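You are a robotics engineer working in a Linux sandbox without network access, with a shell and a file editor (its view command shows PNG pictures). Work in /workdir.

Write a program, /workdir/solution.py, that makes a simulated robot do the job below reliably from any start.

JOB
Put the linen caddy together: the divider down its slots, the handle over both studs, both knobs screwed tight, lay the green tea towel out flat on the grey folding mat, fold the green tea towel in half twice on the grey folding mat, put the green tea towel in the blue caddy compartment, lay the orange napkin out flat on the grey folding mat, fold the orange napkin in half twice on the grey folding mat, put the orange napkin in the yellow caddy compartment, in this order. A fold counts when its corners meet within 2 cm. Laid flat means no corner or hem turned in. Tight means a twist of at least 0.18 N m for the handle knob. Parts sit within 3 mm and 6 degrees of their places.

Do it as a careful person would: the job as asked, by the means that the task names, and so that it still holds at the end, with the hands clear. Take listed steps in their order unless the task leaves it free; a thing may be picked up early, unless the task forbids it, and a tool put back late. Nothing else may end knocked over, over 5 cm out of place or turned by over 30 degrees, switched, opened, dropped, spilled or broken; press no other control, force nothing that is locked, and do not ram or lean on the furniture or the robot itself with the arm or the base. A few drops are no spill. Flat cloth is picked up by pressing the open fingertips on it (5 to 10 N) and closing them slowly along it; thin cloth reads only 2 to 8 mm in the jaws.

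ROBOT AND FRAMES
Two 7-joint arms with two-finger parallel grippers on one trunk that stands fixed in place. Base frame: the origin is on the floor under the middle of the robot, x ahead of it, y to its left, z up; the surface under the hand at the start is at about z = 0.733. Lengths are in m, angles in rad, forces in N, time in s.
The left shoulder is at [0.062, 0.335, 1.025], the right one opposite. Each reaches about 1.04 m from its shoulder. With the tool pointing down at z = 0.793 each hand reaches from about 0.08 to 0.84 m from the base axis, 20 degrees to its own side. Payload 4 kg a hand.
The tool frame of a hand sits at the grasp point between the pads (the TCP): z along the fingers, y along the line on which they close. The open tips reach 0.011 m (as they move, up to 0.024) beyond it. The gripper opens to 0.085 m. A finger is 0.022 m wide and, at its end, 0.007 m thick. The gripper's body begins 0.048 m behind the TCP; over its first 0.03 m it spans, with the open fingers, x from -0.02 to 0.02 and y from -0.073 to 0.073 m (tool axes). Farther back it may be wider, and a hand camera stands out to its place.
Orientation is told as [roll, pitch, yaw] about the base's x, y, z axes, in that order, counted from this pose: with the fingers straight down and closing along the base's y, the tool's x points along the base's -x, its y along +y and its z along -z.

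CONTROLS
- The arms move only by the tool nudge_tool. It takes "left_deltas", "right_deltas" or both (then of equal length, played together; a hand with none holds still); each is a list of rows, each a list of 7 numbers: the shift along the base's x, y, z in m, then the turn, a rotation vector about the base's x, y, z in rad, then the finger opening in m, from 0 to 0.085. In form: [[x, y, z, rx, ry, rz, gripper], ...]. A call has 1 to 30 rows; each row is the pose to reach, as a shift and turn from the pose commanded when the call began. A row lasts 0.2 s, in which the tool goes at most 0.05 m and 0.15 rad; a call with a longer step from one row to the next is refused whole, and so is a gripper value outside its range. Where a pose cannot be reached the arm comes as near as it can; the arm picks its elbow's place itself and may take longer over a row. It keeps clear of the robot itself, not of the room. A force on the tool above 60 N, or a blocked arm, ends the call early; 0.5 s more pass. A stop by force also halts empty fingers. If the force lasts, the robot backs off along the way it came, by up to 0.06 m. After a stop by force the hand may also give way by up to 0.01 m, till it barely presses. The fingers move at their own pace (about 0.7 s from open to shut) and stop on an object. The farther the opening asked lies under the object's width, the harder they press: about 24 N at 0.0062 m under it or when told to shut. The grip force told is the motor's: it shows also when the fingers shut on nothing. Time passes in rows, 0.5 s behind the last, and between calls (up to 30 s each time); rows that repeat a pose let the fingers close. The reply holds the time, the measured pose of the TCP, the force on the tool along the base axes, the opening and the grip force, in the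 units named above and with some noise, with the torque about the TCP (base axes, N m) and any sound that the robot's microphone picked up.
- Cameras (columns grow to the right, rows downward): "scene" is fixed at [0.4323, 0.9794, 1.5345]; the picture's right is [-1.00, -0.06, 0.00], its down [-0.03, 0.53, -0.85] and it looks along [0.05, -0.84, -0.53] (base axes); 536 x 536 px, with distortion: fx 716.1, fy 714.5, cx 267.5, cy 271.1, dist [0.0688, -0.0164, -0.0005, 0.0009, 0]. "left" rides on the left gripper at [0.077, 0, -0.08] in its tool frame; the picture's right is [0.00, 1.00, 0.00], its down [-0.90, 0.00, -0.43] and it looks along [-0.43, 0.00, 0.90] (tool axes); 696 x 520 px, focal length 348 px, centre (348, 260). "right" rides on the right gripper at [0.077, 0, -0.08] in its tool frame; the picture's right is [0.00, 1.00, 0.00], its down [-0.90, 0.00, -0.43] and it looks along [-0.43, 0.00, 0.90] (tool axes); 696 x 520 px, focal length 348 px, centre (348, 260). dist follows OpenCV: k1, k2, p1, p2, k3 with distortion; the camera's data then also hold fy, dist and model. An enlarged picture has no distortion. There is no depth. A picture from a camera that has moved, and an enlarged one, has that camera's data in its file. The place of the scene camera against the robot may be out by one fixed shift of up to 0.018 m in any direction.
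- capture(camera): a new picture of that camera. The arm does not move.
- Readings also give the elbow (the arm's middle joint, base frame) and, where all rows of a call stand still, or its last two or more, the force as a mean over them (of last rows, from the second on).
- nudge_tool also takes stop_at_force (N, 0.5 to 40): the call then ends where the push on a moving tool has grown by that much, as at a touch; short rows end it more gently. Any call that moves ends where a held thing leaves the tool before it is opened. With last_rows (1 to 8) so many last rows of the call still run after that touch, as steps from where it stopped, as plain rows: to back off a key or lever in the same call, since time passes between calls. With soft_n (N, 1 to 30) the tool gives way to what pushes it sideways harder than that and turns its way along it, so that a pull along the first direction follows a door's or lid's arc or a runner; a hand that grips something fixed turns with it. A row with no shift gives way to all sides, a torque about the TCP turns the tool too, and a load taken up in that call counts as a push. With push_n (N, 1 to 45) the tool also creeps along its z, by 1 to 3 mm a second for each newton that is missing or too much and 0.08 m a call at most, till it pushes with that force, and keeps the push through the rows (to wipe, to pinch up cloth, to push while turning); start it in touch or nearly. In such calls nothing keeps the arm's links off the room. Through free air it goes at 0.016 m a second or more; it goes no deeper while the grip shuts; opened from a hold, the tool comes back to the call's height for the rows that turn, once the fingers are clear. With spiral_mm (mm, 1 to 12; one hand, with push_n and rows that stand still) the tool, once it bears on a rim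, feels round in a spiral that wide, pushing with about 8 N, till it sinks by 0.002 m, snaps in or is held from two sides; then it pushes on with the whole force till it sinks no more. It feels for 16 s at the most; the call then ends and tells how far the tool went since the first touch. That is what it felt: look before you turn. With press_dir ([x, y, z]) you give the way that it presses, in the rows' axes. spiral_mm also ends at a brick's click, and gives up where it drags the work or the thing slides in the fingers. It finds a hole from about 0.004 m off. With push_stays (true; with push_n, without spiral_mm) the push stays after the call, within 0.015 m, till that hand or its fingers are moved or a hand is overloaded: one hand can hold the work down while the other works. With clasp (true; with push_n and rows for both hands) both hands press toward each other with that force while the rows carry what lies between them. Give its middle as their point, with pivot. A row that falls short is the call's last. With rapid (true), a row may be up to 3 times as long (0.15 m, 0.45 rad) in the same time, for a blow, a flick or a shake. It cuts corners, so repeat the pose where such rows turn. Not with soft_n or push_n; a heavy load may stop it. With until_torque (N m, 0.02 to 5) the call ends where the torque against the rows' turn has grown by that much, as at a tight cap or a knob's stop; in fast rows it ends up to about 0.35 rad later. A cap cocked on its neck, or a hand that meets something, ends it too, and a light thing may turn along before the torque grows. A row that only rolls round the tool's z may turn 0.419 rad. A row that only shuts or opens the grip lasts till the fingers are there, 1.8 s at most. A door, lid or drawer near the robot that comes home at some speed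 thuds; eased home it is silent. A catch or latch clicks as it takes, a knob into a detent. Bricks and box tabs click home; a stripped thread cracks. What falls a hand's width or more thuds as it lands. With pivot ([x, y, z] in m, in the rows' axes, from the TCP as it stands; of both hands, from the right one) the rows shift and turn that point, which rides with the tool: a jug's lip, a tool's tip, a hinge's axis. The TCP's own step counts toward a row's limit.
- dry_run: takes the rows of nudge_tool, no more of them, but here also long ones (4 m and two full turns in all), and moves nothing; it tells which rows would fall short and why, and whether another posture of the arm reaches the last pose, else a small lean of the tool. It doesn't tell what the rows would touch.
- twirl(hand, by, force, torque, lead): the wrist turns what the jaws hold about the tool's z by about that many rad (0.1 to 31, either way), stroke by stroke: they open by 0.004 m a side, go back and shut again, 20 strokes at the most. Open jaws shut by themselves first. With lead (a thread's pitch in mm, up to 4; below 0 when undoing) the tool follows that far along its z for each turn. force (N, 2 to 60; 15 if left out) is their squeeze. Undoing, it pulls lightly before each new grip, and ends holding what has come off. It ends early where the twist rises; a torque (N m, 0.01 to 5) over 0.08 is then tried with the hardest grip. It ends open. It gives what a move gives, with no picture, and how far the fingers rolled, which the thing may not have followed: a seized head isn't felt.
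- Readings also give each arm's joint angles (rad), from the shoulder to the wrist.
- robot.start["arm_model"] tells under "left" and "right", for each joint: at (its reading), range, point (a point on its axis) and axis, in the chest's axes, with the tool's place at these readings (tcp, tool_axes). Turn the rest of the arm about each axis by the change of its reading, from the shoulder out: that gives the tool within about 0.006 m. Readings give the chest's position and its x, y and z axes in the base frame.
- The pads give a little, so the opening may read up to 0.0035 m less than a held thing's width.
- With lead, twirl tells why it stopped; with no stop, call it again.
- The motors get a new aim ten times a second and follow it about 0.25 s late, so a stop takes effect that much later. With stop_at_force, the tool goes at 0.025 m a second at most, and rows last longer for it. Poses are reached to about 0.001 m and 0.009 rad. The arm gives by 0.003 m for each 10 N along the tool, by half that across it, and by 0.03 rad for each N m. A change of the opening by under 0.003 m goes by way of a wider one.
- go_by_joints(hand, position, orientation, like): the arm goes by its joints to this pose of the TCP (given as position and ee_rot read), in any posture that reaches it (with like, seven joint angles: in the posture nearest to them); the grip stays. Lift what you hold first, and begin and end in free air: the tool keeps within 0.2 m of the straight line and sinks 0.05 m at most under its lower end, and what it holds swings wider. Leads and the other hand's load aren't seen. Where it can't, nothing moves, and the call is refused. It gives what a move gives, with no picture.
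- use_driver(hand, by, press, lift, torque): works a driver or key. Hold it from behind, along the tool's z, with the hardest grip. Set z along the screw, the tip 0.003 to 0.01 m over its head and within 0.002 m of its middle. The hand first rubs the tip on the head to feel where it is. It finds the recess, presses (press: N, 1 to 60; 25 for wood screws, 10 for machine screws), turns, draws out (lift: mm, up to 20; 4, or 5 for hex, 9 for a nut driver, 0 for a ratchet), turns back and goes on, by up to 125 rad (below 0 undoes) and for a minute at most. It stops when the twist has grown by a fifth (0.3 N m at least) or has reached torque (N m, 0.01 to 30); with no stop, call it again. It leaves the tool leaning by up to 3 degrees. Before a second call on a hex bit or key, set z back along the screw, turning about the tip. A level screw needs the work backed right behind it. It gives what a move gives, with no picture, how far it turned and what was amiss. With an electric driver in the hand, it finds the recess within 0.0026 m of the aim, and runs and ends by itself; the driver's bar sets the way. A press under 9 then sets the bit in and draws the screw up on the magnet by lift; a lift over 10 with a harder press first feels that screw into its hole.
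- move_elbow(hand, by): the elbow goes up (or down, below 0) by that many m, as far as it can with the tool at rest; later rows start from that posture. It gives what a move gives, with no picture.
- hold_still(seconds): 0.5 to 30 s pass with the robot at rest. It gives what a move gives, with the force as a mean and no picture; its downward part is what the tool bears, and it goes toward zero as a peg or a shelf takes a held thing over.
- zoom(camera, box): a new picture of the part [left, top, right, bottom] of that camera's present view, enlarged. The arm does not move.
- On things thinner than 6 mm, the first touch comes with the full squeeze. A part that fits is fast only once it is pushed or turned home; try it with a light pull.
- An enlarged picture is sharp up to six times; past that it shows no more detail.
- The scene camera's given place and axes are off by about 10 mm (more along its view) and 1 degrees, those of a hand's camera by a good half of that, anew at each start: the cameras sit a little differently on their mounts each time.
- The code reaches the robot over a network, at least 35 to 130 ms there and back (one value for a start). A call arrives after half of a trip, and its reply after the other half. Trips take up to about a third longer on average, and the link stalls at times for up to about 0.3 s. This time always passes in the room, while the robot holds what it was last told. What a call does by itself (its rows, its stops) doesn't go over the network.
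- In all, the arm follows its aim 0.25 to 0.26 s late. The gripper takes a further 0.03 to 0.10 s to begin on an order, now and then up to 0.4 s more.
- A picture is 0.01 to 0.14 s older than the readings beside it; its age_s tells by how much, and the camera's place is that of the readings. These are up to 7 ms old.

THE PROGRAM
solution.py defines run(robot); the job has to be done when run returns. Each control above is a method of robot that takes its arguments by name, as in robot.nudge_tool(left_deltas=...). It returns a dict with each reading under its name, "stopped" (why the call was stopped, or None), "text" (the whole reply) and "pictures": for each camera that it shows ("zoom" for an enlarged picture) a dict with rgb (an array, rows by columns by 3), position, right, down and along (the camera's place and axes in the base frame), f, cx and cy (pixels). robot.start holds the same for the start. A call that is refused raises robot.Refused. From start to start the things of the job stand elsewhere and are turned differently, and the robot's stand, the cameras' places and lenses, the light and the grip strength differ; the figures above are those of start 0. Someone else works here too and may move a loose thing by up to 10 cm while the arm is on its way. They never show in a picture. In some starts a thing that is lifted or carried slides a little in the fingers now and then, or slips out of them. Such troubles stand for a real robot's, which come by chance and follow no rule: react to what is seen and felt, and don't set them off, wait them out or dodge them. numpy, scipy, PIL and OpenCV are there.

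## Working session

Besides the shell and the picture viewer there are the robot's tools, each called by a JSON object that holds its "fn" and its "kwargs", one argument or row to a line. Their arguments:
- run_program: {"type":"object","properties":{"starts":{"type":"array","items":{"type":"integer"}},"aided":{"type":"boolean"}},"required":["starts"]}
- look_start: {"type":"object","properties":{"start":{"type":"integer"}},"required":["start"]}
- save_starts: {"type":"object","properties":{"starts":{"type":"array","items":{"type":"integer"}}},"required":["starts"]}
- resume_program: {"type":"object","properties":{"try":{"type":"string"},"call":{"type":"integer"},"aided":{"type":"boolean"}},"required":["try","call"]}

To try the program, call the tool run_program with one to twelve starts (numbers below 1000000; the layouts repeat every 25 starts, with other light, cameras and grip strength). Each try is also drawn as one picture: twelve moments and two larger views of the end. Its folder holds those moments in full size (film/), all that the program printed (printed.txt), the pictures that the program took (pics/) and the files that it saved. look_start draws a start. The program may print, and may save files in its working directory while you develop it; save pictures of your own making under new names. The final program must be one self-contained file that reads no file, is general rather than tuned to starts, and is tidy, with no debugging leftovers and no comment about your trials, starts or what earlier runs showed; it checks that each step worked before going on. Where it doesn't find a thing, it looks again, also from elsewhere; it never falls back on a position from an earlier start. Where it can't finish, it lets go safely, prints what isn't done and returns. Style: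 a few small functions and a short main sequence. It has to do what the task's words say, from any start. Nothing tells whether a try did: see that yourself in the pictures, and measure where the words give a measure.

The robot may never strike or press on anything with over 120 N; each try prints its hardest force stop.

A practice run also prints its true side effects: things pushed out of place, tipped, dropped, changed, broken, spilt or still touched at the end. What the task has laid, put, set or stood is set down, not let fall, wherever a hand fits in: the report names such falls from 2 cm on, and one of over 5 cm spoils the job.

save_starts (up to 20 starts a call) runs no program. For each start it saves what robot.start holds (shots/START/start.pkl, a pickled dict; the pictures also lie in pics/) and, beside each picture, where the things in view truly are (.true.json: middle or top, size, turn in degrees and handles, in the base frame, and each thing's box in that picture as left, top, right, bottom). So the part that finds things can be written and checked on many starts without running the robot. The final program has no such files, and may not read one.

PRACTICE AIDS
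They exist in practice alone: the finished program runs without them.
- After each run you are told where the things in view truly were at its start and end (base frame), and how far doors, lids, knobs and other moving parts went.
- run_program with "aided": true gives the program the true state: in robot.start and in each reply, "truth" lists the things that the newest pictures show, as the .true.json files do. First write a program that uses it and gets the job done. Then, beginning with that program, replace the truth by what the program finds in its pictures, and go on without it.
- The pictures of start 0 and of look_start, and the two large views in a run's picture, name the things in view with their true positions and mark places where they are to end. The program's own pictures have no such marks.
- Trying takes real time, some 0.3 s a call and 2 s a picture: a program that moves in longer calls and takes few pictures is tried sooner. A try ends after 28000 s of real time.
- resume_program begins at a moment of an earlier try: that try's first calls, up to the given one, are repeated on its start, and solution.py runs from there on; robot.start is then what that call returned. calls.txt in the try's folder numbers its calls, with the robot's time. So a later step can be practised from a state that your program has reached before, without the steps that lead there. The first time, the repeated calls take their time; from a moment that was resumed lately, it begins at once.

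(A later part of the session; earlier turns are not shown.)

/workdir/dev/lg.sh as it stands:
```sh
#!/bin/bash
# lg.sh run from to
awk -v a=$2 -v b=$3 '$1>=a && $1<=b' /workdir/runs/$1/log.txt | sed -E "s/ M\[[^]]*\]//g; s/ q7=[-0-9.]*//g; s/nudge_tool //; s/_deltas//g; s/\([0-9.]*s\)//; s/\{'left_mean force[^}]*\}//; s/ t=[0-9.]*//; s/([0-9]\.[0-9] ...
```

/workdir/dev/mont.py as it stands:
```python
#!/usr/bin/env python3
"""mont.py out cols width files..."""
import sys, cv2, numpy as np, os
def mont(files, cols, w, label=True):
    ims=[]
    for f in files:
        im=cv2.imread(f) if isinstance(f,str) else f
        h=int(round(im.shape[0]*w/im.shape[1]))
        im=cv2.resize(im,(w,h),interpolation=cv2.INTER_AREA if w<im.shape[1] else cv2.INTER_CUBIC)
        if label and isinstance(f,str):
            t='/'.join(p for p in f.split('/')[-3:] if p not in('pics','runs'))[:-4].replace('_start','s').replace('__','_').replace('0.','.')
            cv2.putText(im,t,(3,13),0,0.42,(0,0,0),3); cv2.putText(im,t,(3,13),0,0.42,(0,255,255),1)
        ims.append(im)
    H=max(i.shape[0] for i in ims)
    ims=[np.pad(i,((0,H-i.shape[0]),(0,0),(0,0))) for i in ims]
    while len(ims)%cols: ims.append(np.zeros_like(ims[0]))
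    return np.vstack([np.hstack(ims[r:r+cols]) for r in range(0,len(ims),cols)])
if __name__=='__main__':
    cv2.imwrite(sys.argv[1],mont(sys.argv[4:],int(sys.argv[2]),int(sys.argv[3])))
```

{"fn": "run_program", "kwargs": {
  "starts": [101,106,113,114,107,110,111,115,118,100,102,122],
  "aided": true
}}

```text
start 101: the program ran to its end; ended at 879 s after 405 calls; force stops 0; side effects: none; picture: runs/117_start101/film.png
truly, at the start (base frame, m): caddy divider middle [0.493, -0.099, 0.761], turned -91.0 degrees; caddy handle middle [0.757, -0.306, 0.741], turned -20.0 degrees; handle knob middle [0.567, -0.368, 0.744], turned -116.0 degrees; handle knob middle [0.688, -0.186, 0.744], turned 131.0 degrees; green tea towel middle [0.49, 0.17, 0.748], its own corners [[0.483, 0.249, 0.731], [0.437, 0.199, 0.742], [0.561, 0.04, 0.734], [0.613, 0.138, 0.731]], 28% lying open; grey folding mat top [0.65, -0.185, 0.733], turned -90.0 degrees; blue caddy compartment top [0.529, -0.545, 0.736], turned -90.0 degrees; orange napkin middle [0.811, 0.152, 0.746], its own corners [[0.842, 0.184, 0.731], [0.9, 0.121, 0.731], [0.824, 0.076, 0.731], [0.718, 0.269, 0.731]], 35% lying open; yellow caddy compartment top [0.772, -0.545, 0.736], turned -90.0 degrees; fountain tower middle [0.59, 0.378, 0.797], turned -90.0 degrees; fountain auger middle [0.685, 0.398, 0.819], turned -90.0 degrees; small tier middle [0.475, 0.393, 0.743], turned -90.0 degrees; linen caddy middle [0.64, -0.545, 0.805], turned -90.0 degrees; peg stand middle [0.685, 0.398, 0.741], turned -90.0 degrees; medium tier middle [0.575, 0.483, 0.743], turned -90.0 degrees
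truly, at the end (base frame, m): caddy divider middle [0.661, -0.546, 0.764], turned -90.0 degrees; caddy handle middle [0.661, -0.546, 0.858], turned -90.0 degrees; handle knob middle [0.661, -0.663, 0.883], turned -116.0 degrees; handle knob middle [0.661, -0.429, 0.883], turned 132.0 degrees; green tea towel middle [0.524, -0.568, 0.74], its own corners [[0.421, -0.499, 0.739], [0.418, -0.51, 0.744], [0.417, -0.51, 0.746], [0.424, -0.504, 0.737]], 26% lying open; grey folding mat top [0.65, -0.185, 0.733], turned -90.0 degrees; blue caddy compartment top [0.529, -0.546, 0.736], turned -90.0 degrees; orange napkin middle [0.795, -0.566, 0.739], its own corners [[0.712, -0.494, 0.739], [0.711, -0.494, 0.74], [0.727, -0.491, 0.74], [0.734, -0.497, 0.747]], 26% lying open; yellow caddy compartment top [0.772, -0.546, 0.736], turned -90.0 degrees; fountain crown middle [0.45, 0.498, 0.742], turned -90.0 degrees; small tier middle [0.475, 0.393, 0.743], turned -90.0 degrees; fountain tower middle [0.59, 0.378, 0.797], turned -90.0 degrees; tier spacer middle [0.44, 0.593, 0.738], turned -90.0 degrees; medium tier middle [0.575, 0.483, 0.743], turned -90.0 degrees

start 106: the program ran to its end; ended at 1093 s after 491 calls; force stops 0; side effects: none; picture: runs/117_start106/film.png
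truly, at the start (base frame, m): caddy divider middle [0.769, -0.275, 0.761], turned -43.0 degrees; caddy handle middle [0.668, -0.131, 0.741], turned -6.0 degrees; handle knob middle [0.518, -0.296, 0.744], turned 41.0 degrees; handle knob middle [0.634, -0.26, 0.744], turned 119.0 degrees; green tea towel middle [0.492, 0.18, 0.747], its own corners [[0.475, 0.269, 0.731], [0.44, 0.197, 0.732], [0.589, 0.089, 0.731], [0.626, 0.186, 0.732]], 28% lying open; grey folding mat top [0.65, -0.185, 0.733], turned -90.0 degrees; blue caddy compartment top [0.529, -0.545, 0.736], turned -90.0 degrees; orange napkin middle [0.76, 0.183, 0.749], its own corners [[0.788, 0.201, 0.73], [0.819, 0.133, 0.734], [0.832, 0.182, 0.75], [0.663, 0.271, 0.731]], 24% lying open; yellow caddy compartment top [0.772, -0.545, 0.736], turned -90.0 degrees; fountain tower middle [0.59, 0.378, 0.797], turned -90.0 degrees; linen caddy middle [0.64, -0.545, 0.805], turned -90.0 degrees
truly, at the end (base frame, m): caddy divider middle [0.66, -0.544, 0.764], turned -90.0 degrees; caddy handle middle [0.659, -0.545, 0.858], turned -90.0 degrees; handle knob middle [0.66, -0.662, 0.883], turned 42.0 degrees; handle knob middle [0.659, -0.428, 0.883], turned 119.0 degrees; green tea towel middle [0.518, -0.57, 0.74], its own corners [[0.418, -0.509, 0.749], [0.421, -0.502, 0.738], [0.417, -0.499, 0.74], [0.418, -0.506, 0.742]], 26% lying open; grey folding mat top [0.65, -0.185, 0.733], turned -90.0 degrees; blue caddy compartment top [0.528, -0.545, 0.736], turned -90.0 degrees; orange napkin middle [0.796, -0.579, 0.742], its own corners [[0.717, -0.513, 0.74], [0.724, -0.514, 0.737], [0.72, -0.512, 0.738], [0.72, -0.512, 0.739]], 23% lying open; yellow caddy compartment top [0.771, -0.545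, 0.736], turned -90.0 degrees; fountain crown middle [0.45, 0.498, 0.742], turned -90.0 degrees; small tier middle [0.475, 0.393, 0.743], turned -90.0 degrees; fountain tower middle [0.59, 0.378, 0.797], turned -90.0 degrees; tier spacer middle [0.44, 0.593, 0.738], turned -90.0 degrees; medium tier middle [0.575, 0.483, 0.743], turned -90.0 degrees; tier spacer middle [0.44, 0.673, 0.738], turned -90.0 degrees

start 113: the program ran to its end; ended at 1624 s after 740 calls; force stops 0; side effects: none; picture: runs/117_start113/film.png
truly, at the start (base frame, m): caddy divider middle [0.807, -0.251, 0.761], turned 108.0 degrees; caddy handle middle [0.673, -0.198, 0.741], turned -82.0 degrees; handle knob middle [0.495, -0.312, 0.744], turned 7.0 degrees; handle knob middle [0.539, -0.108, 0.744], turned -45.0 degrees; green tea towel middle [0.46, 0.109, 0.749], its own corners [[0.414, 0.198, 0.731], [0.39, 0.12, 0.735], [0.566, 0.042, 0.734], [0.525, 0.144, 0.746]], 26% lying open; grey folding mat top [0.6, -0.185, 0.733], turned -90.0 degrees; blue caddy compartment top [0.479, -0.545, 0.736], turned -90.0 degrees; orange napkin middle [0.727, 0.17, 0.747], its own corners [[0.776, 0.181, 0.731], [0.76, 0.088, 0.766], [0.756, 0.096, 0.74], [0.664, 0.256, 0.731]], 25% lying open; yellow caddy compartment top [0.722, -0.545, 0.736], turned -90.0 degrees; fountain tower middle [0.54, 0.378, 0.797], turned -90.0 degrees; linen caddy middle [0.59, -0.545, 0.805], turned -90.0 degrees; small tier middle [0.425, 0.393, 0.743], turned -90.0 degrees; fountain auger middle [0.635, 0.398, 0.819], turned -90.0 degrees
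truly, at the end (base frame, m): caddy divider middle [0.61, -0.545, 0.764], turned 90.0 degrees; caddy handle middle [0.61, -0.545, 0.858], turned -90.0 degrees; handle knob middle [0.609, -0.662, 0.883], turned 8.0 degrees; handle knob middle [0.61, -0.428, 0.883], turned -45.0 degrees; green tea towel middle [0.471, -0.567, 0.74], its own corners [[0.369, -0.508, 0.753], [0.379, -0.5, 0.742], [0.375, -0.498, 0.745], [0.369, -0.503, 0.745]], 25% lying open; blue caddy compartment top [0.478, -0.545, 0.736], turned -90.0 degrees; orange napkin middle [0.742, -0.57, 0.739], its own corners [[0.671, -0.495, 0.741], [0.678, -0.514, 0.741], [0.664, -0.502, 0.737], [0.665, -0.501, 0.737]], 25% lying open; yellow caddy compartment top [0.721, -0.545, 0.736], turned -90.0 degrees; linen caddy middle [0.589, -0.545, 0.805], turned -90.0 degrees; fountain tower middle [0.54, 0.378, 0.797], turned -90.0 degrees; fountain crown middle [0.4, 0.498, 0.742], turned -90.0 degrees; small tier middle [0.425, 0.393, 0.743], turned -90.0 degrees; tier spacer middle [0.39, 0.593, 0.738], turned -90.0 degrees; medium tier middle [0.525, 0.483, 0.743], turned -90.0 degrees; fountain auger middle [0.635, 0.398, 0.819], turned -90.0 degrees; tier spacer middle [0.39, 0.673, 0.738], turned -90.0 degrees

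start 114: the program ran to its end; ended at 985 s after 474 calls; force stops 0; side effects: fountain small tier on the floor; green towel on the floor; picture: runs/117_start114/film.png
truly, at the start (base frame, m): caddy divider middle [0.68, -0.203, 0.761], turned -95.0 degrees; caddy handle middle [0.779, -0.227, 0.741], turned -72.0 degrees; handle knob middle [0.623, -0.313, 0.744], turned -109.0 degrees; handle knob middle [0.589, -0.129, 0.744], turned -112.0 degrees; green tea towel middle [0.423, 0.126, 0.75], its own corners [[0.414, 0.213, 0.731], [0.364, 0.159, 0.735], [0.47, 0.002, 0.734], [0.512, 0.018, 0.735]], 27% lying open; grey folding mat top [0.6, -0.185, 0.733], turned -90.0 degrees; blue caddy compartment top [0.479, -0.545, 0.736], turned -90.0 degrees; orange napkin middle [0.67, 0.173, 0.746], its own corners [[0.711, 0.19, 0.731], [0.754, 0.126, 0.735], [0.648, 0.075, 0.731], [0.623, 0.299, 0.731]], 32% lying open; yellow caddy compartment top [0.722, -0.545, 0.736], turned -90.0 degrees; linen caddy middle [0.59, -0.545, 0.805], turned -90.0 degrees; fountain tower middle [0.54, 0.378, 0.797], turned -90.0 degrees; small tier middle [0.425, 0.393, 0.743], turned -90.0 degrees; fountain auger middle [0.635, 0.398, 0.819], turned -90.0 degrees
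truly, at the end (base frame, m): caddy divider middle [0.609, -0.544, 0.764], turned -90.0 degrees; caddy handle middle [0.258, -0.651, 0.738], turned -96.0 degrees; handle knob middle [0.609, -0.66, 0.883], turned -108.0 degrees; handle knob middle [0.609, -0.426, 0.883], turned -109.0 degrees; green tea towel middle [0.197, -0.233, 0.018], its own corners [[0.281, -0.039, 0.014], [0.193, -0.249, 0.013], [0.116, -0.387, 0.001], [0.006, -0.198, 0.047]], 53% lying open; grey folding mat top [0.6, -0.185, 0.733], turned -90.0 degrees; blue caddy compartment top [0.478, -0.544, 0.736], turned -90.0 degrees; orange napkin middle [0.632, -0.246, 0.739], its own corners [[0.496, -0.215, 0.734], [0.606, -0.162, 0.736], [0.838, -0.247, 0.741], [0.636, -0.269, 0.733]], 54% lying open; yellow caddy compartment top [0.721, -0.543, 0.736], turned -90.0 degrees; fountain tower middle [0.54, 0.378, 0.797], turned -90.0 degrees; fountain crown middle [0.4, 0.498, 0.742], turned -90.0 degrees; tier spacer middle [0.39, 0.593, 0.738], turned -90.0 degrees; medium tier middle [0.525, 0.483, 0.743], turned -90.0 degrees; fountain auger middle [0.635, 0.398, 0.819], turned -90.0 degrees; tier spacer middle [0.39, 0.673, 0.738], turned -90.0 degrees; fountain base middle [0.54, 0.633, 0.772], turned -90.0 degrees

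start 107: the program ran to its end; ended at 20 s after 10 calls; force stops 0; side effects: none; picture: runs/117_start107/film.png
truly, at the start (base frame, m): caddy divider middle [0.564, -0.271, 0.761], turned -97.0 degrees; caddy handle middle [0.43, -0.231, 0.741], turned -78.0 degrees; handle knob middle [0.334, -0.358, 0.744], turned -124.0 degrees; handle knob middle [0.668, -0.239, 0.744], turned 10.0 degrees; green tea towel middle [0.318, 0.119, 0.748], its own corners [[0.287, 0.209, 0.731], [0.264, 0.139, 0.733], [0.431, 0.074, 0.731], [0.446, 0.096, 0.734]], 25% lying open; grey folding mat top [0.5, -0.185, 0.733], turned -90.0 degrees; blue caddy compartment top [0.379, -0.545, 0.736], turned -90.0 degrees; orange napkin middle [0.617, 0.185, 0.747], its own corners [[0.651, 0.217, 0.73], [0.685, 0.138, 0.741], [0.636, 0.083, 0.736], [0.532, 0.274, 0.73]], 26% lying open; yellow caddy compartment top [0.622, -0.545, 0.736], turned -90.0 degrees; linen caddy middle [0.49, -0.545, 0.805], turned -90.0 degrees; fountain tower middle [0.44, 0.378, 0.797], turned -90.0 degrees; fountain auger middle [0.535, 0.398, 0.819], turned -90.0 degrees
truly, at the end (base frame, m): caddy divider middle [0.564, -0.271, 0.761], turned -97.0 degrees; caddy handle middle [0.43, -0.231, 0.741], turned -78.0 degrees; handle knob middle [0.334, -0.358, 0.744], turned -124.0 degrees; handle knob middle [0.668, -0.239, 0.744], turned 10.0 degrees; green tea towel middle [0.318, 0.119, 0.748], its own corners [[0.287, 0.209, 0.731], [0.264, 0.139, 0.733], [0.431, 0.074, 0.731], [0.446, 0.096, 0.734]], 25% lying open; grey folding mat top [0.5, -0.185, 0.733], turned -90.0 degrees; blue caddy compartment top [0.379, -0.545, 0.736], turned -90.0 degrees; orange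 napkin middle [0.617, 0.185, 0.747], its own corners [[0.651, 0.217, 0.73], [0.685, 0.138, 0.741], [0.636, 0.083, 0.736], [0.532, 0.274, 0.73]], 26% lying open; yellow caddy compartment top [0.622, -0.545, 0.736], turned -90.0 degrees; fountain tower middle [0.44, 0.378, 0.797], turned -90.0 degrees; fountain auger middle [0.535, 0.398, 0.819], turned -90.0 degrees; medium tier middle [0.425, 0.483, 0.743], turned -90.0 degrees; fountain crown middle [0.3, 0.498, 0.742], turned -90.0 degrees; small tier middle [0.325, 0.393, 0.743], turned -90.0 degrees; fountain base middle [0.44, 0.633, 0.772], turned -90.0 degrees; tier spacer middle [0.29, 0.593, 0.738], turned -90.0 degrees

start 110: the program ran to its end; ended at 22 s after 10 calls; force stops 0; side effects: none; picture: runs/117_start110/film.png
truly, at the start (base frame, m): caddy divider middle [0.669, -0.222, 0.761], turned -98.0 degrees; caddy handle middle [0.351, -0.268, 0.741], turned 26.0 degrees; handle knob middle [0.547, -0.177, 0.744], turned -60.0 degrees; handle knob middle [0.58, -0.323, 0.744], turned 107.0 degrees; green tea towel middle [0.354, 0.13, 0.749], its own corners [[0.335, 0.211, 0.731], [0.299, 0.15, 0.731], [0.44, 0.029, 0.734], [0.48, 0.099, 0.732]], 25% lying open; grey folding mat top [0.5, -0.185, 0.733], turned -90.0 degrees; blue caddy compartment top [0.379, -0.545, 0.736], turned -90.0 degrees; orange napkin middle [0.65, 0.161, 0.745], its own corners [[0.683, 0.185, 0.73], [0.725, 0.114, 0.736], [0.726, 0.14, 0.743], [0.56, 0.262, 0.731]], 28% lying open; yellow caddy compartment top [0.622, -0.545, 0.736], turned -90.0 degrees; linen caddy middle [0.49, -0.545, 0.805], turned -90.0 degrees; fountain tower middle [0.44, 0.378, 0.797], turned -90.0 degrees
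truly, at the end (base frame, m): caddy divider middle [0.669, -0.222, 0.761], turned -98.0 degrees; caddy handle middle [0.351, -0.268, 0.741], turned 26.0 degrees; handle knob middle [0.547, -0.177, 0.744], turned -60.0 degrees; handle knob middle [0.58, -0.323, 0.744], turned 107.0 degrees; green tea towel middle [0.354, 0.13, 0.749], its own corners [[0.335, 0.211, 0.731], [0.299, 0.15, 0.731], [0.44, 0.029, 0.734], [0.48, 0.099, 0.732]], 25% lying open; grey folding mat top [0.5, -0.185, 0.733], turned -90.0 degrees; blue caddy compartment top [0.379, -0.545, 0.736], turned -90.0 degrees; orange napkin middle [0.65, 0.161, 0.745], its own corners [[0.683, 0.185, 0.73], [0.725, 0.114, 0.736], [0.726, 0.14, 0.743], [0.56, 0.262, 0.731]], 28% lying open; yellow caddy compartment top [0.622, -0.545, 0.736], turned -90.0 degrees; fountain tower middle [0.44, 0.378, 0.797], turned -90.0 degrees; fountain auger middle [0.535, 0.398, 0.819], turned -90.0 degrees; medium tier middle [0.425, 0.483, 0.743], turned -90.0 degrees; small tier middle [0.325, 0.393, 0.743], turned -90.0 degrees; fountain crown middle [0.3, 0.498, 0.742], turned -90.0 degrees; fountain base middle [0.44, 0.633, 0.772], turned -90.0 degrees; auger cap middle [0.53, 0.498, 0.742], turned -90.0 degrees

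start 111: the program ran to its end; ended at 1319 s after 591 calls; force stops 0; side effects: none; picture: runs/117_start111/film.png
truly, at the start (base frame, m): caddy divider middle [0.327, -0.205, 0.761], turned 87.0 degrees; caddy handle middle [0.584, -0.222, 0.741], turned 6.0 degrees; handle knob middle [0.362, -0.456, 0.744], turned 138.0 degrees; handle knob middle [0.505, -0.376, 0.744], turned 36.0 degrees; green tea towel middle [0.294, 0.027, 0.747], its own corners [[0.287, 0.116, 0.731], [0.251, 0.057, 0.733], [0.389, -0.057, 0.734], [0.313, 0.005, 0.781]], 26% lying open; grey folding mat top [0.5, -0.285, 0.733], turned -90.0 degrees; blue caddy compartment top [0.378, -0.645, 0.736], turned -90.0 degrees; orange napkin middle [0.58, 0.085, 0.746], its own corners [[0.623, 0.095, 0.732], [0.668, 0.046, 0.734], [0.582, -0.029, 0.731], [0.518, 0.2, 0.732]], 31% lying open; yellow caddy compartment top [0.621, -0.645, 0.736], turned -90.0 degrees; linen caddy middle [0.49, -0.645, 0.805], turned -90.0 degrees; fountain tower middle [0.44, 0.278, 0.797], turned -90.0 degrees; fountain auger middle [0.535, 0.297, 0.819], turned -90.0 degrees
truly, at the end (base frame, m): caddy divider middle [0.51, -0.645, 0.764], turned 90.0 degrees; caddy handle middle [0.511, -0.644, 0.858], turned 90.0 degrees; handle knob middle [0.51, -0.761, 0.883], turned 138.0 degrees; handle knob middle [0.51, -0.527, 0.883], turned 37.0 degrees; green tea towel middle [0.372, -0.68, 0.741], its own corners [[0.272, -0.616, 0.744], [0.272, -0.615, 0.741], [0.27, -0.615, 0.737], [0.286, -0.628, 0.742]], 25% lying open; grey folding mat top [0.5, -0.285, 0.733], turned -90.0 degrees; blue caddy compartment top [0.378, -0.645, 0.736], turned -90.0 degrees; orange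 napkin middle [0.641, -0.665, 0.739], its own corners [[0.558, -0.595, 0.741], [0.574, -0.591, 0.74], [0.57, -0.595, 0.743], [0.571, -0.59, 0.742]], 26% lying open; yellow caddy compartment top [0.621, -0.644, 0.736], turned -90.0 degrees; linen caddy middle [0.49, -0.644, 0.805], turned -90.0 degrees; fountain base middle [0.44, 0.533, 0.772], turned -90.0 degrees; fountain tower middle [0.44, 0.278, 0.797], turned -90.0 degrees; fountain crown middle [0.3, 0.398, 0.742], turned -90.0 degrees; tier spacer middle [0.29, 0.492, 0.738], turned -90.0 degrees; medium tier middle [0.425, 0.383, 0.743], turned -90.0 degrees; fountain auger middle [0.535, 0.297, 0.819], turned -90.0 degrees

start 115: the program ran to its end; ended at 1415 s after 643 calls; force stops 0; side effects: none; picture: runs/117_start115/film.png
truly, at the start (base frame, m): caddy divider middle [0.619, -0.182, 0.761], turned -44.0 degrees; caddy handle middle [0.37, -0.377, 0.741], turned -4.0 degrees; handle knob middle [0.474, -0.316, 0.744], turned -44.0 degrees; handle knob middle [0.348, -0.285, 0.744], turned -94.0 degrees; green tea towel middle [0.368, 0.146, 0.747], its own corners [[0.34, 0.234, 0.731], [0.311, 0.163, 0.734], [0.455, 0.081, 0.731], [0.469, 0.148, 0.731]], 27% lying open; grey folding mat top [0.5, -0.235, 0.733], turned -90.0 degrees; blue caddy compartment top [0.378, -0.595, 0.736], turned -90.0 degrees; orange napkin middle [0.636, 0.104, 0.747], its own corners [[0.688, 0.111, 0.731], [0.719, 0.053, 0.733], [0.629, 0.016, 0.731], [0.563, 0.201, 0.731]], 29% lying open; yellow caddy compartment top [0.621, -0.595, 0.736], turned -90.0 degrees; linen caddy middle [0.49, -0.595, 0.805], turned -90.0 degrees; fountain tower middle [0.44, 0.328, 0.797], turned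 -90.0 degrees; fountain auger middle [0.535, 0.347, 0.819], turned -90.0 degrees
truly, at the end (base frame, m): caddy divider middle [0.156, -0.653, 0.758], turned -90.0 degrees; caddy handle middle [0.514, -0.591, 0.858], turned 90.0 degrees; handle knob middle [0.514, -0.708, 0.883], turned -45.0 degrees; handle knob middle [0.514, -0.474, 0.883], turned -93.0 degrees; green tea towel middle [0.379, -0.614, 0.74], its own corners [[0.278, -0.548, 0.747], [0.279, -0.548, 0.737], [0.276, -0.545, 0.739], [0.28, -0.546, 0.741]], 25% lying open; grey folding mat top [0.5, -0.235, 0.733], turned -90.0 degrees; blue caddy compartment top [0.382, -0.591, 0.736], turned -90.0 degrees; orange napkin middle [0.646, -0.612, 0.739], its own corners [[0.573, -0.546, 0.754], [0.581, -0.547, 0.738], [0.565, -0.541, 0.738], [0.569, -0.543, 0.737]], 26% lying open; yellow caddy compartment top [0.625, -0.591, 0.736], turned -90.0 degrees; linen caddy middle [0.494, -0.591, 0.805], turned -90.0 degrees

start 118: the program ran to its end; ended at 1689 s after 731 calls; force stops 0; side effects: none; picture: runs/117_start118/film.png
truly, at the start (base frame, m): caddy divider middle [0.667, -0.311, 0.761], turned 86.0 degrees; caddy handle middle [0.563, -0.224, 0.741], turned -112.0 degrees; handle knob middle [0.515, -0.396, 0.744], turned 141.0 degrees; handle knob middle [0.457, -0.306, 0.744], turned 106.0 degrees; green tea towel middle [0.394, 0.093, 0.746], its own corners [[0.374, 0.182, 0.731], [0.339, 0.116, 0.732], [0.481, 0.004, 0.731], [0.53, 0.047, 0.731]], 29% lying open; grey folding mat top [0.55, -0.235, 0.733], turned -90.0 degrees; blue caddy compartment top [0.428, -0.595, 0.736], turned -90.0 degrees; orange napkin middle [0.637, 0.137, 0.749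], its own corners [[0.676, 0.165, 0.73], [0.726, 0.102, 0.731], [0.64, 0.072, 0.731], [0.557, 0.252, 0.731]], 31% lying open; yellow caddy compartment top [0.671, -0.595, 0.736], turned -90.0 degrees; fountain tower middle [0.49, 0.328, 0.797], turned -90.0 degrees; fountain auger middle [0.585, 0.347, 0.819], turned -90.0 degrees; linen caddy middle [0.54, -0.595, 0.805], turned -90.0 degrees; peg stand middle [0.585, 0.347, 0.741], turned -90.0 degrees; small tier middle [0.375, 0.343, 0.743], turned -90.0 degrees
truly, at the end (base frame, m): caddy divider middle [0.559, -0.595, 0.764], turned 90.0 degrees; caddy handle middle [0.56, -0.594, 0.858], turned -90.0 degrees; handle knob middle [0.56, -0.712, 0.883], turned 140.0 degrees; handle knob middle [0.56, -0.478, 0.883], turned 105.0 degrees; green tea towel middle [0.597, -0.174, 0.738], its own corners [[0.646, -0.066, 0.744], [0.655, -0.074, 0.746], [0.661, -0.067, 0.734], [0.639, -0.07, 0.748]], 26% lying open; grey folding mat top [0.55, -0.235, 0.733], turned -90.0 degrees; blue caddy compartment top [0.428, -0.595, 0.736], turned -90.0 degrees; orange napkin middle [0.41, 0.146, 0.744], its own corners [[0.286, 0.118, 0.731], [0.37, 0.159, 0.739], [0.526, 0.196, 0.731], [0.356, 0.225, 0.731]], 27% lying open; yellow caddy compartment top [0.671, -0.595, 0.736], turned -90.0 degrees; linen caddy middle [0.54, -0.595, 0.805], turned -90.0 degrees; fountain auger middle [0.585, 0.347, 0.819], turned -90.0 degrees; peg stand middle [0.585, 0.347, 0.741], turned -90.0 degrees

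start 100: the program ran to its end; ended at 1443 s after 614 calls; force stops 0; side effects: none; picture: runs/117_start100/film.png
truly, at the start (base frame, m): caddy divider middle [0.62, -0.285, 0.761], turned -97.0 degrees; caddy handle middle [0.44, -0.12, 0.741], turned 177.0 degrees; handle knob middle [0.746, -0.272, 0.744], turned -176.0 degrees; handle knob middle [0.509, -0.248, 0.744], turned 71.0 degrees; green tea towel middle [0.402, 0.168, 0.746], its own corners [[0.376, 0.258, 0.731], [0.34, 0.185, 0.733], [0.513, 0.074, 0.731], [0.547, 0.149, 0.732]], 29% lying open; grey folding mat top [0.55, -0.185, 0.733], turned -90.0 degrees; blue caddy compartment top [0.429, -0.545, 0.736], turned -90.0 degrees; orange napkin middle [0.663, 0.147, 0.747], its own corners [[0.707, 0.174, 0.731], [0.751, 0.106, 0.731], [0.601, 0.043, 0.731], [0.611, 0.263, 0.731]], 33% lying open; yellow caddy compartment top [0.672, -0.545, 0.736], turned -90.0 degrees; linen caddy middle [0.54, -0.545, 0.805], turned -90.0 degrees; fountain tower middle [0.49, 0.378, 0.797], turned -90.0 degrees; fountain auger middle [0.585, 0.398, 0.819], turned -90.0 degrees; small tier middle [0.375, 0.393, 0.743], turned -90.0 degrees; peg stand middle [0.585, 0.398, 0.741], turned -90.0 degrees
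truly, at the end (base frame, m): caddy divider middle [0.56, -0.544, 0.764], turned -90.0 degrees; caddy handle middle [0.559, -0.545, 0.858], turned 90.0 degrees; handle knob middle [0.637, -0.509, 0.747], turned -163.0 degrees; handle knob middle [0.56, -0.427, 0.883], turned 72.0 degrees; green tea towel middle [0.559, -0.147, 0.738], its own corners [[0.352, -0.292, 0.737], [0.358, -0.008, 0.742], [0.767, -0.004, 0.734], [0.75, -0.281, 0.751]], 97% lying open; grey folding mat top [0.55, -0.185, 0.733], turned -90.0 degrees; blue caddy compartment top [0.429, -0.544, 0.736], turned -90.0 degrees; orange napkin middle [0.67, -0.196, 0.742], its own corners [[0.767, -0.176, 0.734], [0.63, -0.202, 0.752], [0.623, -0.11, 0.734], [0.722, -0.178, 0.737]], 23% lying open; yellow caddy compartment top [0.672, -0.544, 0.736], turned -90.0 degrees; linen caddy middle [0.54, -0.544, 0.805], turned -90.0 degrees; fountain auger middle [0.585, 0.398, 0.819], turned -90.0 degrees; peg stand middle [0.585, 0.398, 0.741], turned -90.0 degrees

start 102: the program ran to its end; ended at 1797 s after 790 calls; force stops 0; side effects: none; picture: runs/117_start102/film.png
truly, at the start (base frame, m): caddy divider middle [0.679, -0.309, 0.761], turned 57.0 degrees; caddy handle middle [0.465, -0.231, 0.741], turned -172.0 degrees; handle knob middle [0.453, -0.334, 0.744], turned 157.0 degrees; handle knob middle [0.592, -0.12, 0.744], turned 13.0 degrees; green tea towel middle [0.382, 0.197, 0.746], its own corners [[0.362, 0.276, 0.731], [0.37, 0.191, 0.731], [0.481, 0.103, 0.731], [0.528, 0.169, 0.732]], 28% lying open; grey folding mat top [0.55, -0.185, 0.733], turned -90.0 degrees; blue caddy compartment top [0.428, -0.545, 0.736], turned -90.0 degrees;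 orange napkin middle [0.668, 0.142, 0.747], its own corners [[0.712, 0.17, 0.73], [0.757, 0.099, 0.731], [0.667, 0.044, 0.731], [0.588, 0.252, 0.731]], 27% lying open; yellow caddy compartment top [0.671, -0.545, 0.736], turned -90.0 degrees; linen caddy middle [0.54, -0.545, 0.805], turned -90.0 degrees; fountain tower middle [0.49, 0.378, 0.797], turned -90.0 degrees; fountain auger middle [0.585, 0.397, 0.819], turned -90.0 degrees; peg stand middle [0.585, 0.397, 0.741], turned -90.0 degrees; small tier middle [0.375, 0.393, 0.743], turned -90.0 degrees
truly, at the end (base frame, m): caddy divider middle [0.56, -0.545, 0.764], turned 90.0 degrees; caddy handle middle [0.56, -0.545, 0.858], turned -90.0 degrees; handle knob middle [0.56, -0.662, 0.883], turned 157.0 degrees; handle knob middle [0.56, -0.428, 0.883], turned 14.0 degrees; green tea towel middle [0.414, -0.564, 0.74], its own corners [[0.311, -0.497, 0.739], [0.314, -0.515, 0.75], [0.312, -0.517, 0.753], [0.309, -0.497, 0.737]], 26% lying open; grey folding mat top [0.55, -0.185, 0.733], turned -90.0 degrees; blue caddy compartment top [0.428, -0.545, 0.736], turned -90.0 degrees; orange napkin middle [0.617, -0.154, 0.736], its own corners [[0.686, -0.071, 0.734], [0.67, -0.074, 0.747], [0.672, -0.073, 0.739], [0.684, -0.072, 0.735]], 27% lying open; linen caddy middle [0.54, -0.545, 0.805], turned -90.0 degrees

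start 122: the program ran to its end; ended at 1587 s after 742 calls; force stops 0; side effects: none; picture: runs/117_start122/film.png
truly, at the start (base frame, m): caddy divider middle [0.539, -0.191, 0.761], turned 31.0 degrees; caddy handle middle [0.452, -0.327, 0.741], turned 162.0 degrees; handle knob middle [0.396, -0.172, 0.744], turned 145.0 degrees; handle knob middle [0.504, -0.031, 0.744], turned 61.0 degrees; green tea towel middle [0.417, 0.125, 0.746], its own corners [[0.396, 0.211, 0.731], [0.358, 0.143, 0.733], [0.507, 0.035, 0.734], [0.529, 0.118, 0.732]], 28% lying open; grey folding mat top [0.55, -0.185, 0.733], turned -90.0 degrees; blue caddy compartment top [0.429, -0.545, 0.736], turned -90.0 degrees; orange napkin middle [0.675, 0.166, 0.747], its own corners [[0.712, 0.183, 0.731], [0.766, 0.112, 0.75], [0.638, 0.123, 0.732], [0.638, 0.308, 0.731]], 36% lying open; yellow caddy compartment top [0.672, -0.545, 0.736], turned -90.0 degrees; linen caddy middle [0.54, -0.545, 0.805], turned -90.0 degrees; fountain tower middle [0.49, 0.378, 0.797], turned -90.0 degrees
truly, at the end (base frame, m): caddy divider middle [0.559, -0.545, 0.764], turned 90.0 degrees; caddy handle middle [0.56, -0.546, 0.858], turned 90.0 degrees; handle knob middle [0.56, -0.662, 0.883], turned 145.0 degrees; handle knob middle [0.559, -0.428, 0.883], turned 61.0 degrees; green tea towel middle [0.419, -0.565, 0.74], its own corners [[0.323, -0.491, 0.747], [0.347, -0.525, 0.741], [0.319, -0.499, 0.752], [0.322, -0.495, 0.737]], 25% lying open; grey folding mat top [0.55, -0.185, 0.733], turned -90.0 degrees; blue caddy compartment top [0.428, -0.545, 0.736], turned -90.0 degrees; orange napkin middle [0.618, -0.149, 0.737], its own corners [[0.671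, -0.067, 0.739], [0.648, -0.099, 0.737], [0.681, -0.063, 0.74], [0.682, -0.064, 0.74]], 26% lying open; linen caddy middle [0.539, -0.545, 0.805], turned -90.0 degrees
```

```bash
cd /workdir; for s in 101 106 113 114 107 110 111 115 118 100 102 122; do echo "== $s"; sed -E 's/\|([0-9]+)@[0-9]+ /|\1 /g; s/ [lr][0-9]\.[0-9]//g; s/\[OOR[^]]*\]/!/g; s/ t[0-9]+//g' runs/117_start$s/out.txt 2>/dev/null| cut -c1-900; echo; sed -E 's/  +/ /g' runs/117_start$s/printed.txt | tail -2 | cut -c1-200; done
```

```text
== 101

green |0 o28 Dr1.9 |1 o48 r11.5 |2 o77 |3 o97 S12 |4 o100 FLAT a-6/0/4 b-5/0/1 c-2/3/5 d3/13/3 TURN 190 _m5,9 c2.8 OVER |11 o27_m21 |12 o27_m21 F 223 _m21 ok c4.0 IN 255 _m14 ok 
orange |16 o35 Dr6.5 |17 o39 |18 o98 S10 |19 o99 FLAT b-3/0/2 c-7/0/2 d9/8/8 a-5/3/-1 TURN 331 _m5,10 c1.7 OVER |26 o26_m22 |27 o26_m23 F 364 _m23 ok c8.5 IN 396 _m24 ok DONE 857.3
f time.time()-RB.t0<MORE: retry(3,take_out,rig,mat,cloth,find_floor(rig,cloth)); retry(4,put_away,rig,mat,cloth)
                                                              ~~~~~~~~~~^^^^^^^^^^^
  File "solution.py", line 1133, in find_floor
    floor = search(rig, f"{cloth.floor} compartment", lambda view: floor_in(view, cloth.floor))
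  File "solution.py", line 390, in search
    raise Failed(f"the {name} is nowhere to be seen")
<run_path>.Failed: the yellow compartment is nowhere to be seen


[90 t=166.9] assembled
1117 s 
== 106

green |0 o28 Dr1.9 |1 o46 |2 o79 S11 |3 o79 |4 o100 FLAT c-8/0/4 d-12/2/3 a-2/9/4 b-2/0/2 TURN 187 _m3,6 c2.3 OVER |11 o26_m16 |12 o26_m17 F 220 _m17 ok c3.5 IN 252 _m13 ok 
orange |16 o24 Dr1.8 |17 o35 |18 o64 |19 o97 S44 |20 o97 <328 a move was cut short (stopped in row 10 (left hand): the held> |21 o65 <341 the pinch took no cloth.> |22 o63 Dr2.2 |23 o37 |24 o94 S12 |25 o97 FLAT c3/0/10 d2/0/7 a-4/0/2 b-1/2/2 TURN 417 _m2,2 c2.0 OVER |32 o26_m8 |33 o26_m8 F 450 _m8 ok c2.4 IN 482 _m8 ok DONE 1069.8
f time.time()-RB.t0<MORE: retry(3,take_out,rig,mat,cloth,find_floor(rig,cloth)); retry(4,put_away,rig,mat,cloth)
                                                              ~~~~~~~~~~^^^^^^^^^^^
  File "solution.py", line 1133, in find_floor
    floor = search(rig, f"{cloth.floor} compartment", lambda view: floor_in(view, cloth.floor))
  File "solution.py", line 390, in search
    raise Failed(f"the {name} is nowhere to be seen")
<run_path>.Failed: the yellow compartment is nowhere to be seen


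[88 t=162.1] assembled
1357 s 
== 113

green |0 o26 Dr3.8 |1 o46 Dr8.5 |2 o36 Dr7.7 |3 o47 Dr4.2 |4 o46 |5 o67 |6 o99 S11 |7 o99 FLAT c-3/3/2 d-2/0/4 a10/15/7 b4/0/6 TURN 222 _m2,4 c2.4 OVER |14 o26_m14 |15 o26_m17 F 255 _m17 ok c3.6 IN 287 _m17 ok 
orange |19 o25 Dr6.3 |20 o45 |21 o59 S22 |22 o60 |23 o93 <352 the pinch took no cloth.> |24 o92 S14 |25 o96 S10 |26 o97 FLAT d-1/0/6 c3/0/5 b10/9/3 a-2/2/1 TURN 409 _m9,8 c1.7 OVER |33 o28 |34 o28 F 442  ok c2.6 IN 474  ok DONE 1021.3
r0.3 <485 the pinch took no cloth.> 
orange |38 o36 |39 o51 <519 the pinch took no cloth.> |40 o52 <527 the pinch took no cloth.> |41 o52 Dr2.1 |42 o32 |43 o87 <567 the pinch took no cloth.> |44 o86 <582 the pinch took no cloth.> |45 o86 |46 o84 S17 |47 o89 |48 o98 FLAT d3/0/7 a-0/3/-0 b11/0/9 c4/0/8 TURN 671 _m5,14 c1.9 OVER |55 o26_m22 |56 o26_m23 F 704 _m23 ok c2.9 IN 736 _m20 ok 

[95 t=172.9] assembled
2116 s 
== 114
[CADDY 90 [-6, -2, 0] feel_down] caddy handle the handle did not go into its place

green |0 o27 Dr7.1 |1 o54 |2 o99 |3 o98 S22 |4 o96 S16 |5 o97 <227 the cloth does not come taut between the hands.> |6 o20 Dr4.5 |7 o26 Dr2.7 |8 o36 r10.4 <272 the cloth does not come taut between the hands.> |9 o20_m42,49 Dr3.4 |10 o23 Dr7.6 |11 o34 Dr3.4 |12 o30 Dr0.0 <317 the pinch took no cloth.> |13 o30 Dr0.3 <325 the pinch took no cloth.> |14 o31 Dr0.0 <333 the pinch took no cloth.> |15 o31 Dr1.7 |16 o32 Dr7.8 |17 o36 Dr2.5 |18 o42 |19 o88 S24 S13 S29 |20 o91 <415 the pinch took no cloth.> |21 o89 S18 |22 o90 S26 <447 the green tea towel is nowhere to be seen.> 
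green <458 the green tea towel is nowhere to be seen.> 
green <466 the green tea towel is nowhere to be seen.> 
green                                                                              ~~~~~^^^^^^^^^^^^^^^
  File "solution.py", line 981, in lay_flat
    shape = find_cloth(rig, mat, cloth, near)
  File "solution.py", line 1390, in find_cloth
    return _fc(*a)
  File "solution.py", line 1327, in find_cloth
    s=_find(rig,mat,cloth,near)
  File "solution.py", line 707, in find_cloth
    raise Failed(f"the {cloth.name} is nowhere to be seen")
<run_path>.Failed: the green tea towel is nowhere to be seen


[137 t=249.8] assembled
1540 s 
== 107
recent call last):
  File "solution.py", line 1425, in run
    else: mat=quick(rig)
              ~~~~~^^^^^
  File "solution.py", line 1284, in quick
    mat=get_ready(rig); pickle.dump((rig.mount,rig.gains,rig.shut,mat._asdict()),open('state.pkl','wb'))
  File "solution.py", line 1187, in get_ready
    mat = search(rig, "folding mat", mat_in)
  File "solution.py", line 390, in search
    raise Failed(f"the {name} is nowhere to be seen")
<run_path>.Failed: the folding mat is nowhere to be seen


12 s 
== 110
recent call last):
  File "solution.py", line 1425, in run
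    else: mat=quick(rig)
              ~~~~~^^^^^
  File "solution.py", line 1284, in quick
    mat=get_ready(rig); pickle.dump((rig.mount,rig.gains,rig.shut,mat._asdict()),open('state.pkl','wb'))
  File "solution.py", line 1187, in get_ready
    mat = search(rig, "folding mat", mat_in)
  File "solution.py", line 390, in search
    raise Failed(f"the {name} is nowhere to be seen")
<run_path>.Failed: the folding mat is nowhere to be seen


13 s 
== 111

green ! |0 o26 Dr7.3 |1 o37 |2 o45 Dr6.8 |3 o44 Dr5.6 |4 o29 Dr6.7 |5 o28 Dr4.6 |6 o37 Dr1.9 |7 o42 |8 o71 S12 |9 o72 ! |10 o89 |11 o99 S10 S15 |12 o99 FLAT b-3/7/1 a-7/0/5 d15/0/11 c3/14/5 TURN 307 _m12,20 c2.2 OVER |19 o25_m28 |20 o25_m28 F 340 _m28 ok c4.1 IN 374 _m21 ok 
orange |24 o31 Dr8.0 <382 a move was cut short (stopped in row 4 (right hand): the held> |25 o31 Dr1.9 |26 o43 |27 o64 S20 |28 o70 r10.0 |29 o77 S19 |30 o78 |31 o97 S11 S12 |32 o98 FLAT a1/4/4 d-3/0/5 c10/0/2 b5/0/8 TURN 521 _m28,28 c2.2 OVER |39 o26_m27 |40 o26_m27 F 554 _m27 ok c2.6 IN 587 _m17 ok DONE 1312.5

[99 t=180.7] assembled
1774 s 
== 115
caddy divider  commanded pose is now the measured one)
caddy divider the divider did not go into its place

green |0 o27 Dr7.8 <162 a move was cut short (stopped in row 3 (right hand): the held> |1 o27 Dr2.8 |2 o39 |3 o69 S10 |4 o72 |5 o82 |6 o100 FLAT c-6/0/3 d-8/2/2 a-4/9/1 b5/0/8 TURN 278 _m4,5 c2.5 OVER |13 o26_m10 |14 o26_m11 F 311 _m11 ok c4.3 IN 343 _m10 ok 
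orange |18 o29 Dr2.0 |19 o27 Dr0.1 <360 the pinch took no cloth.> |20 o26 Dr0.0 <368 the pinch took no cloth.> |21 o27 Dr2.8 |22 o35 |23 o52 <413 the cloth does not come taut between the hands.> |24 o63 S33 |25 o63 |26 o69 <460 the pinch took no cloth.> |27 o68 <471 the pinch took no cloth.> |28 o68 Dr2.1 |29 o51 |30 o95 S19 S32 |31 o97 |32 o98 FLAT c-2/0/3 b9/9/9 a4/11/6 d-1/0/3 TURN 574 _m4,18 c2.0 OVER |39 o27_m25 |40 o27_m25 F 607 _m25 ok c2.3 IN 639 _m19 ok DONE 1410.0

[150 t=286.4] assembled
1742 s 
== 118

green |0 o29 Dr4.5 |1 o37 Dr6.9 |2 o34 <134 a move was cut short (stopped in row 4 (right hand): the held> |3 o61 |4 o74 S11 |5 o74 ! <179 the arm does not get to the cloth.> ! ! |6 o73 ! <195 the arm does not get to the cloth.> ! ! |7 o73 Dr1.7 |8 o31 Dr6.4 |9 o31 Dr3.4 |10 o44 <247 a move was cut short (stopped in row 15 (right hand): the hel> |11 o59 <265 the pinch took no cloth.> |12 o58 <285 the cloth does not come taut between the hands.> |13 o67 S18 |14 o67 Dr4.0 |15 o60 |16 o74 S20 |17 o77 |18 o77 S14 |19 o79 |20 o79 S25 |21 o80 Dr6.9 |22 o48 |23 o88 |24 o100 S14 |25 o99 |26 o98 S10 S11 |27 o100 FLAT d1/2/4 c-2/0/4 b11/12/9 a5/11/6 TURN 531  <531 the cloth is not neatly folded.> 
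green |33 o30 Dr2.6 |34 o56 |35 o88 S14 S14 |36 o90 <595 a move was cut short (stopped in row 19 (left hand): the held> |37 o62 Dr3.4 |38 o34 |39 o77 |40 o97 S11 S16 S10 |41 o98 FLAT b11/9/7 a-4/1/3 d-1/7/4 c5/11/5 TURN 712 _m15,6 c2.6 OVER TIME

[97 t=171.9] assembled
2153 s 
== 100
handle knob0  commanded pose is now the measured one)

green |0 o29 Dr2.2 |1 o34 <113 the pinch took no cloth.> |2 o34 <131 a move was cut short (stopped in row 13 (right hand): the hel> |3 o39 Dr1.6 |4 o38 |5 o73 S13 |6 o74 |7 o96 S10 S31 |8 o97 |9 o100 S28 |10 o97 S21 |11 o100 |12 o97 S11 |13 o96 |14 o96 S10 |15 o97 FLAT b-3/2/1 a-1/5/5 d-3/6/1 c-0/0/5 TURN 349 _m9,3 <349 the cloth is not neatly folded.> 
green |21 o46_m9,3 |22 o49_m18,21 |23 o49_m28,41 Dr8.3 |24 o50 |25 o76 |26 o96 S11 S20 |27 o96 FLAT a-0/0/6 b3/6/4 c2/10/5 d8/16/10 TURN 497 _m9,26 <497 the cloth is not neatly folded.> 
green |33 o41_m9,26 |34 o50_m23,14 |35 o98 S11 S11 |36 o98 |37 o98 S24 |38 o98 S20 |39 o98 TIME

[87 t=160.7] assembled
2044 s 
== 102

green |0 o28 Dr7.5 |1 o38 Dr2.3 |2 o51 |3 o86 S38 |4 o89 |5 o99 S24 S11 |6 o99 |7 o99 S27 |8 o99 S15 |9 o99 |10 o99 S24 S11 |11 o99 S19 S12 |12 o99 |13 o99 S33 |14 o98 S24 |15 o98 |16 o98 S23 S11 S11 |17 o99 S18 S11 |18 o99 |19 o99 S19 |20 o98 FLAT a1/0/6 b7/0/8 c1/8/6 d10/24/8 TURN 463 _m6,5 c3.5 OVER |27 o26_m26 |28 o27_m26 F 496 _m26 ok c4.9 IN 528 _m26 ok 
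orange |32 o29 Dr2.9 |33 o33 Dr6.0 |34 o35 <562 a move was cut short (stopped in row 4 (right hand): the held> |35 o61 <580 the pinch took no cloth.> |36 o60 |37 o78 <610 the pinch took no cloth.> |38 o77 |39 o79 Dr1.5 |40 o49 <652 a move was cut short (stopped in row 3 (left hand): the held > |41 o54 <666 the pinch took no cloth.> |42 o54 Dr2.2 |43 o41 |44 o74 S11 |45 o75 |46 o100 S11 |47 o100 FLAT d4/0/4 c4/1/6 b4/10/6 a-1/4/3 ! TURN 771 _m5,3 c2.0 OVER TIME

[89 t=153.5] assembled
2157 s 
== 122

green |0 o28 Dr1.5 |1 o28 Dr1.9 |2 o31 Dr5.3 |3 o32 Dr3.7 |4 o38 |5 o67 |6 o97 S38 |7 o98 |8 o99 S10 S11 |9 o100 FLAT a-3/1/2 b15/21/7 c-0/11/4 d-0/7/5 TURN 269 _m12,32 c3.3 OVER |16 o27_m49 |17 o26_m50 F 302 _m50 ok c5.6 IN 334 _m43 ok 
orange |21 o36 Dr2.8 |22 o37 Dr0.4 <352 the pinch took no cloth.> |23 o39 |24 o82 S27 S12 |25 o82 <400 the pinch took no cloth.> |26 o81 S27 S11 |27 o82 |28 o78 Dr1.7 |29 o37 |30 o57 <479 the pinch took no cloth.> |31 o57 ! ! ! <494 the arm does not get to the cloth.> ! ! ! |32 o56 D! <506 the arm does not get to the cloth.> |33 o56 Dr1.7 |34 o35 <526 the pinch took no cloth.> |35 o35 <536 the pinch took no cloth.> |36 o35 Dr1.7 |37 o39 <559 the pinch took no cloth.> |38 o40 Dr1.0 |39 o34 |40 o46 <602 the pinch took no cloth.> |41 o47 |42 o74 <637 a move was cut short (stopped in row 11 (left hand): the held> |43 o61 |44 o97 S21 S19 S11 |45 o99 FLAT c-1/0/1 b16/19/7 a-3/2/3 d-0/0/4 ! TURN 723 _m2,37 c2.3 OVER TIME

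[102 t=165.1] assembled
2101 s 
```

```bash
cd /workdir; grep -o "|2[12]@[0-9]*" runs/117_start114/out.txt; dev/lg.sh 117_start114 430 442; python dev/mont.py view/a.png 8 200 runs/117_start114/v*.png; ls runs/117_start114/film
```

```text
|21@419
|22@429
430 {right: 11} | R p[.400,-.560,1.045] r[-.007,.004,-3.14] F[-.1,.4,-.6] o.085 g.0
431 {left: 24} | L p[.340,-.243,.815] r[.003,.003,2.18] F[-.8,.6,.6] o.008 g.1
432 {left: 3} | L p[.340,-.243,.775] r[-.002,.0,2.18] F[-.4,-.2,-.9] o.008 g.0
433 {left: 1,stop_at_force: 3} | L p[.339,-.243,.758] r[.0,.0,2.18] F[1.4,.9,1.2] o.008 g.1 STOP:stopped in row 1 (left hand): the force on the tool changed by as much as was asked; the commanded pose now lies on the rows line,as 
434 {push_n: 4,left: 17} | L p[.309,-.263,.746] r[-.009,.0,2.18] F[.0,1.1,4.1] o.081 g1.7
435 {left: 1} | L p[.309,-.264,.758] r[-.004,-.004,2.18] F[-1.1,-.6,-.1] o.080 g.0
436 {left: 7} | L p[.340,-.243,.765] r[.0,.004,2.18] F[-.4,.7,-.6] o.0 g18.7 {heard: thud,thud}
437 {left: 8} | L p[.293,-.276,.763] r[.0,.004,2.18] F[.2,-.7,.2] o.0 g19.1
438 {left: 7,stop_at_force: 3} | L p[.292,-.275,.753] r[.0,.004,2.18] F[.6,1.0,1.1] o.0 g18.7 STOP:stopped in row 4 (left hand): the force on the tool changed by as much as was asked; the commanded pose now lies on the rows line,a
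439 {left: 22} | L p[.359,.459,1.118] r[.004,-.003,2.18] F[.4,-.8,-.2] o.0 g19.4
440 {right: 11} | R p[.609,-.172,1.152] r[-.004,.012,3.142] F[-.3,-.5,-.5] o.085 g.0
441 capture {camera: right}
442 {right: 3} | R p[.598,-.146,1.242] r[-.11,.244,3.126] F[.1,.6,-1.0] o.085 g.0
00_0s.png
01_47s.png
02_88s.png
03_111s.png
04_159s.png
05_220s.png
06_326s.png
07_451s.png
08_624s.png
09_729s.png
10_857s.png
11_985s.png
```

View /workdir/view/a.png

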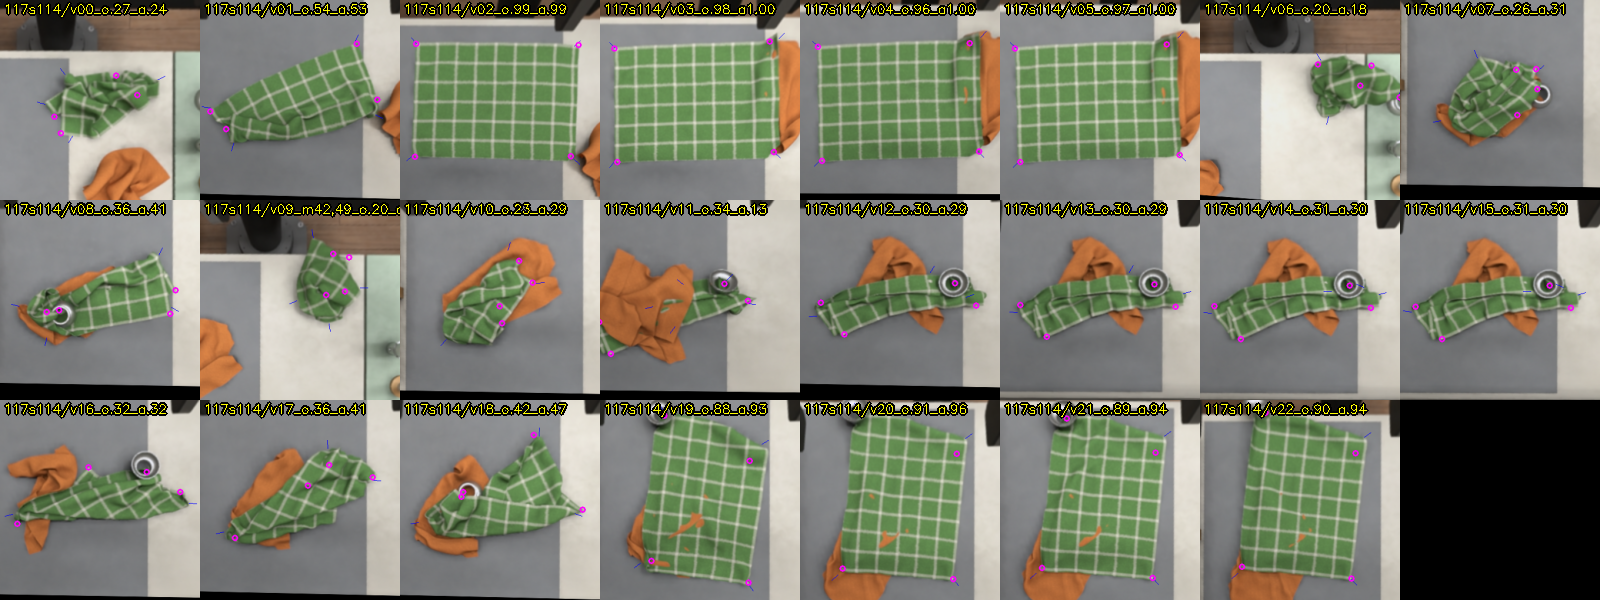

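```bash
cd /workdir; python dev/mont.py view/a.png 10 170 $(ls runs/117_start100/v*.png | grep -v "_t.png\|_t_" | head -24) $(ls runs/117_start118/v*.png | grep -v "_t.png\|_t_"| head -36)
```

```text
(no output)
```

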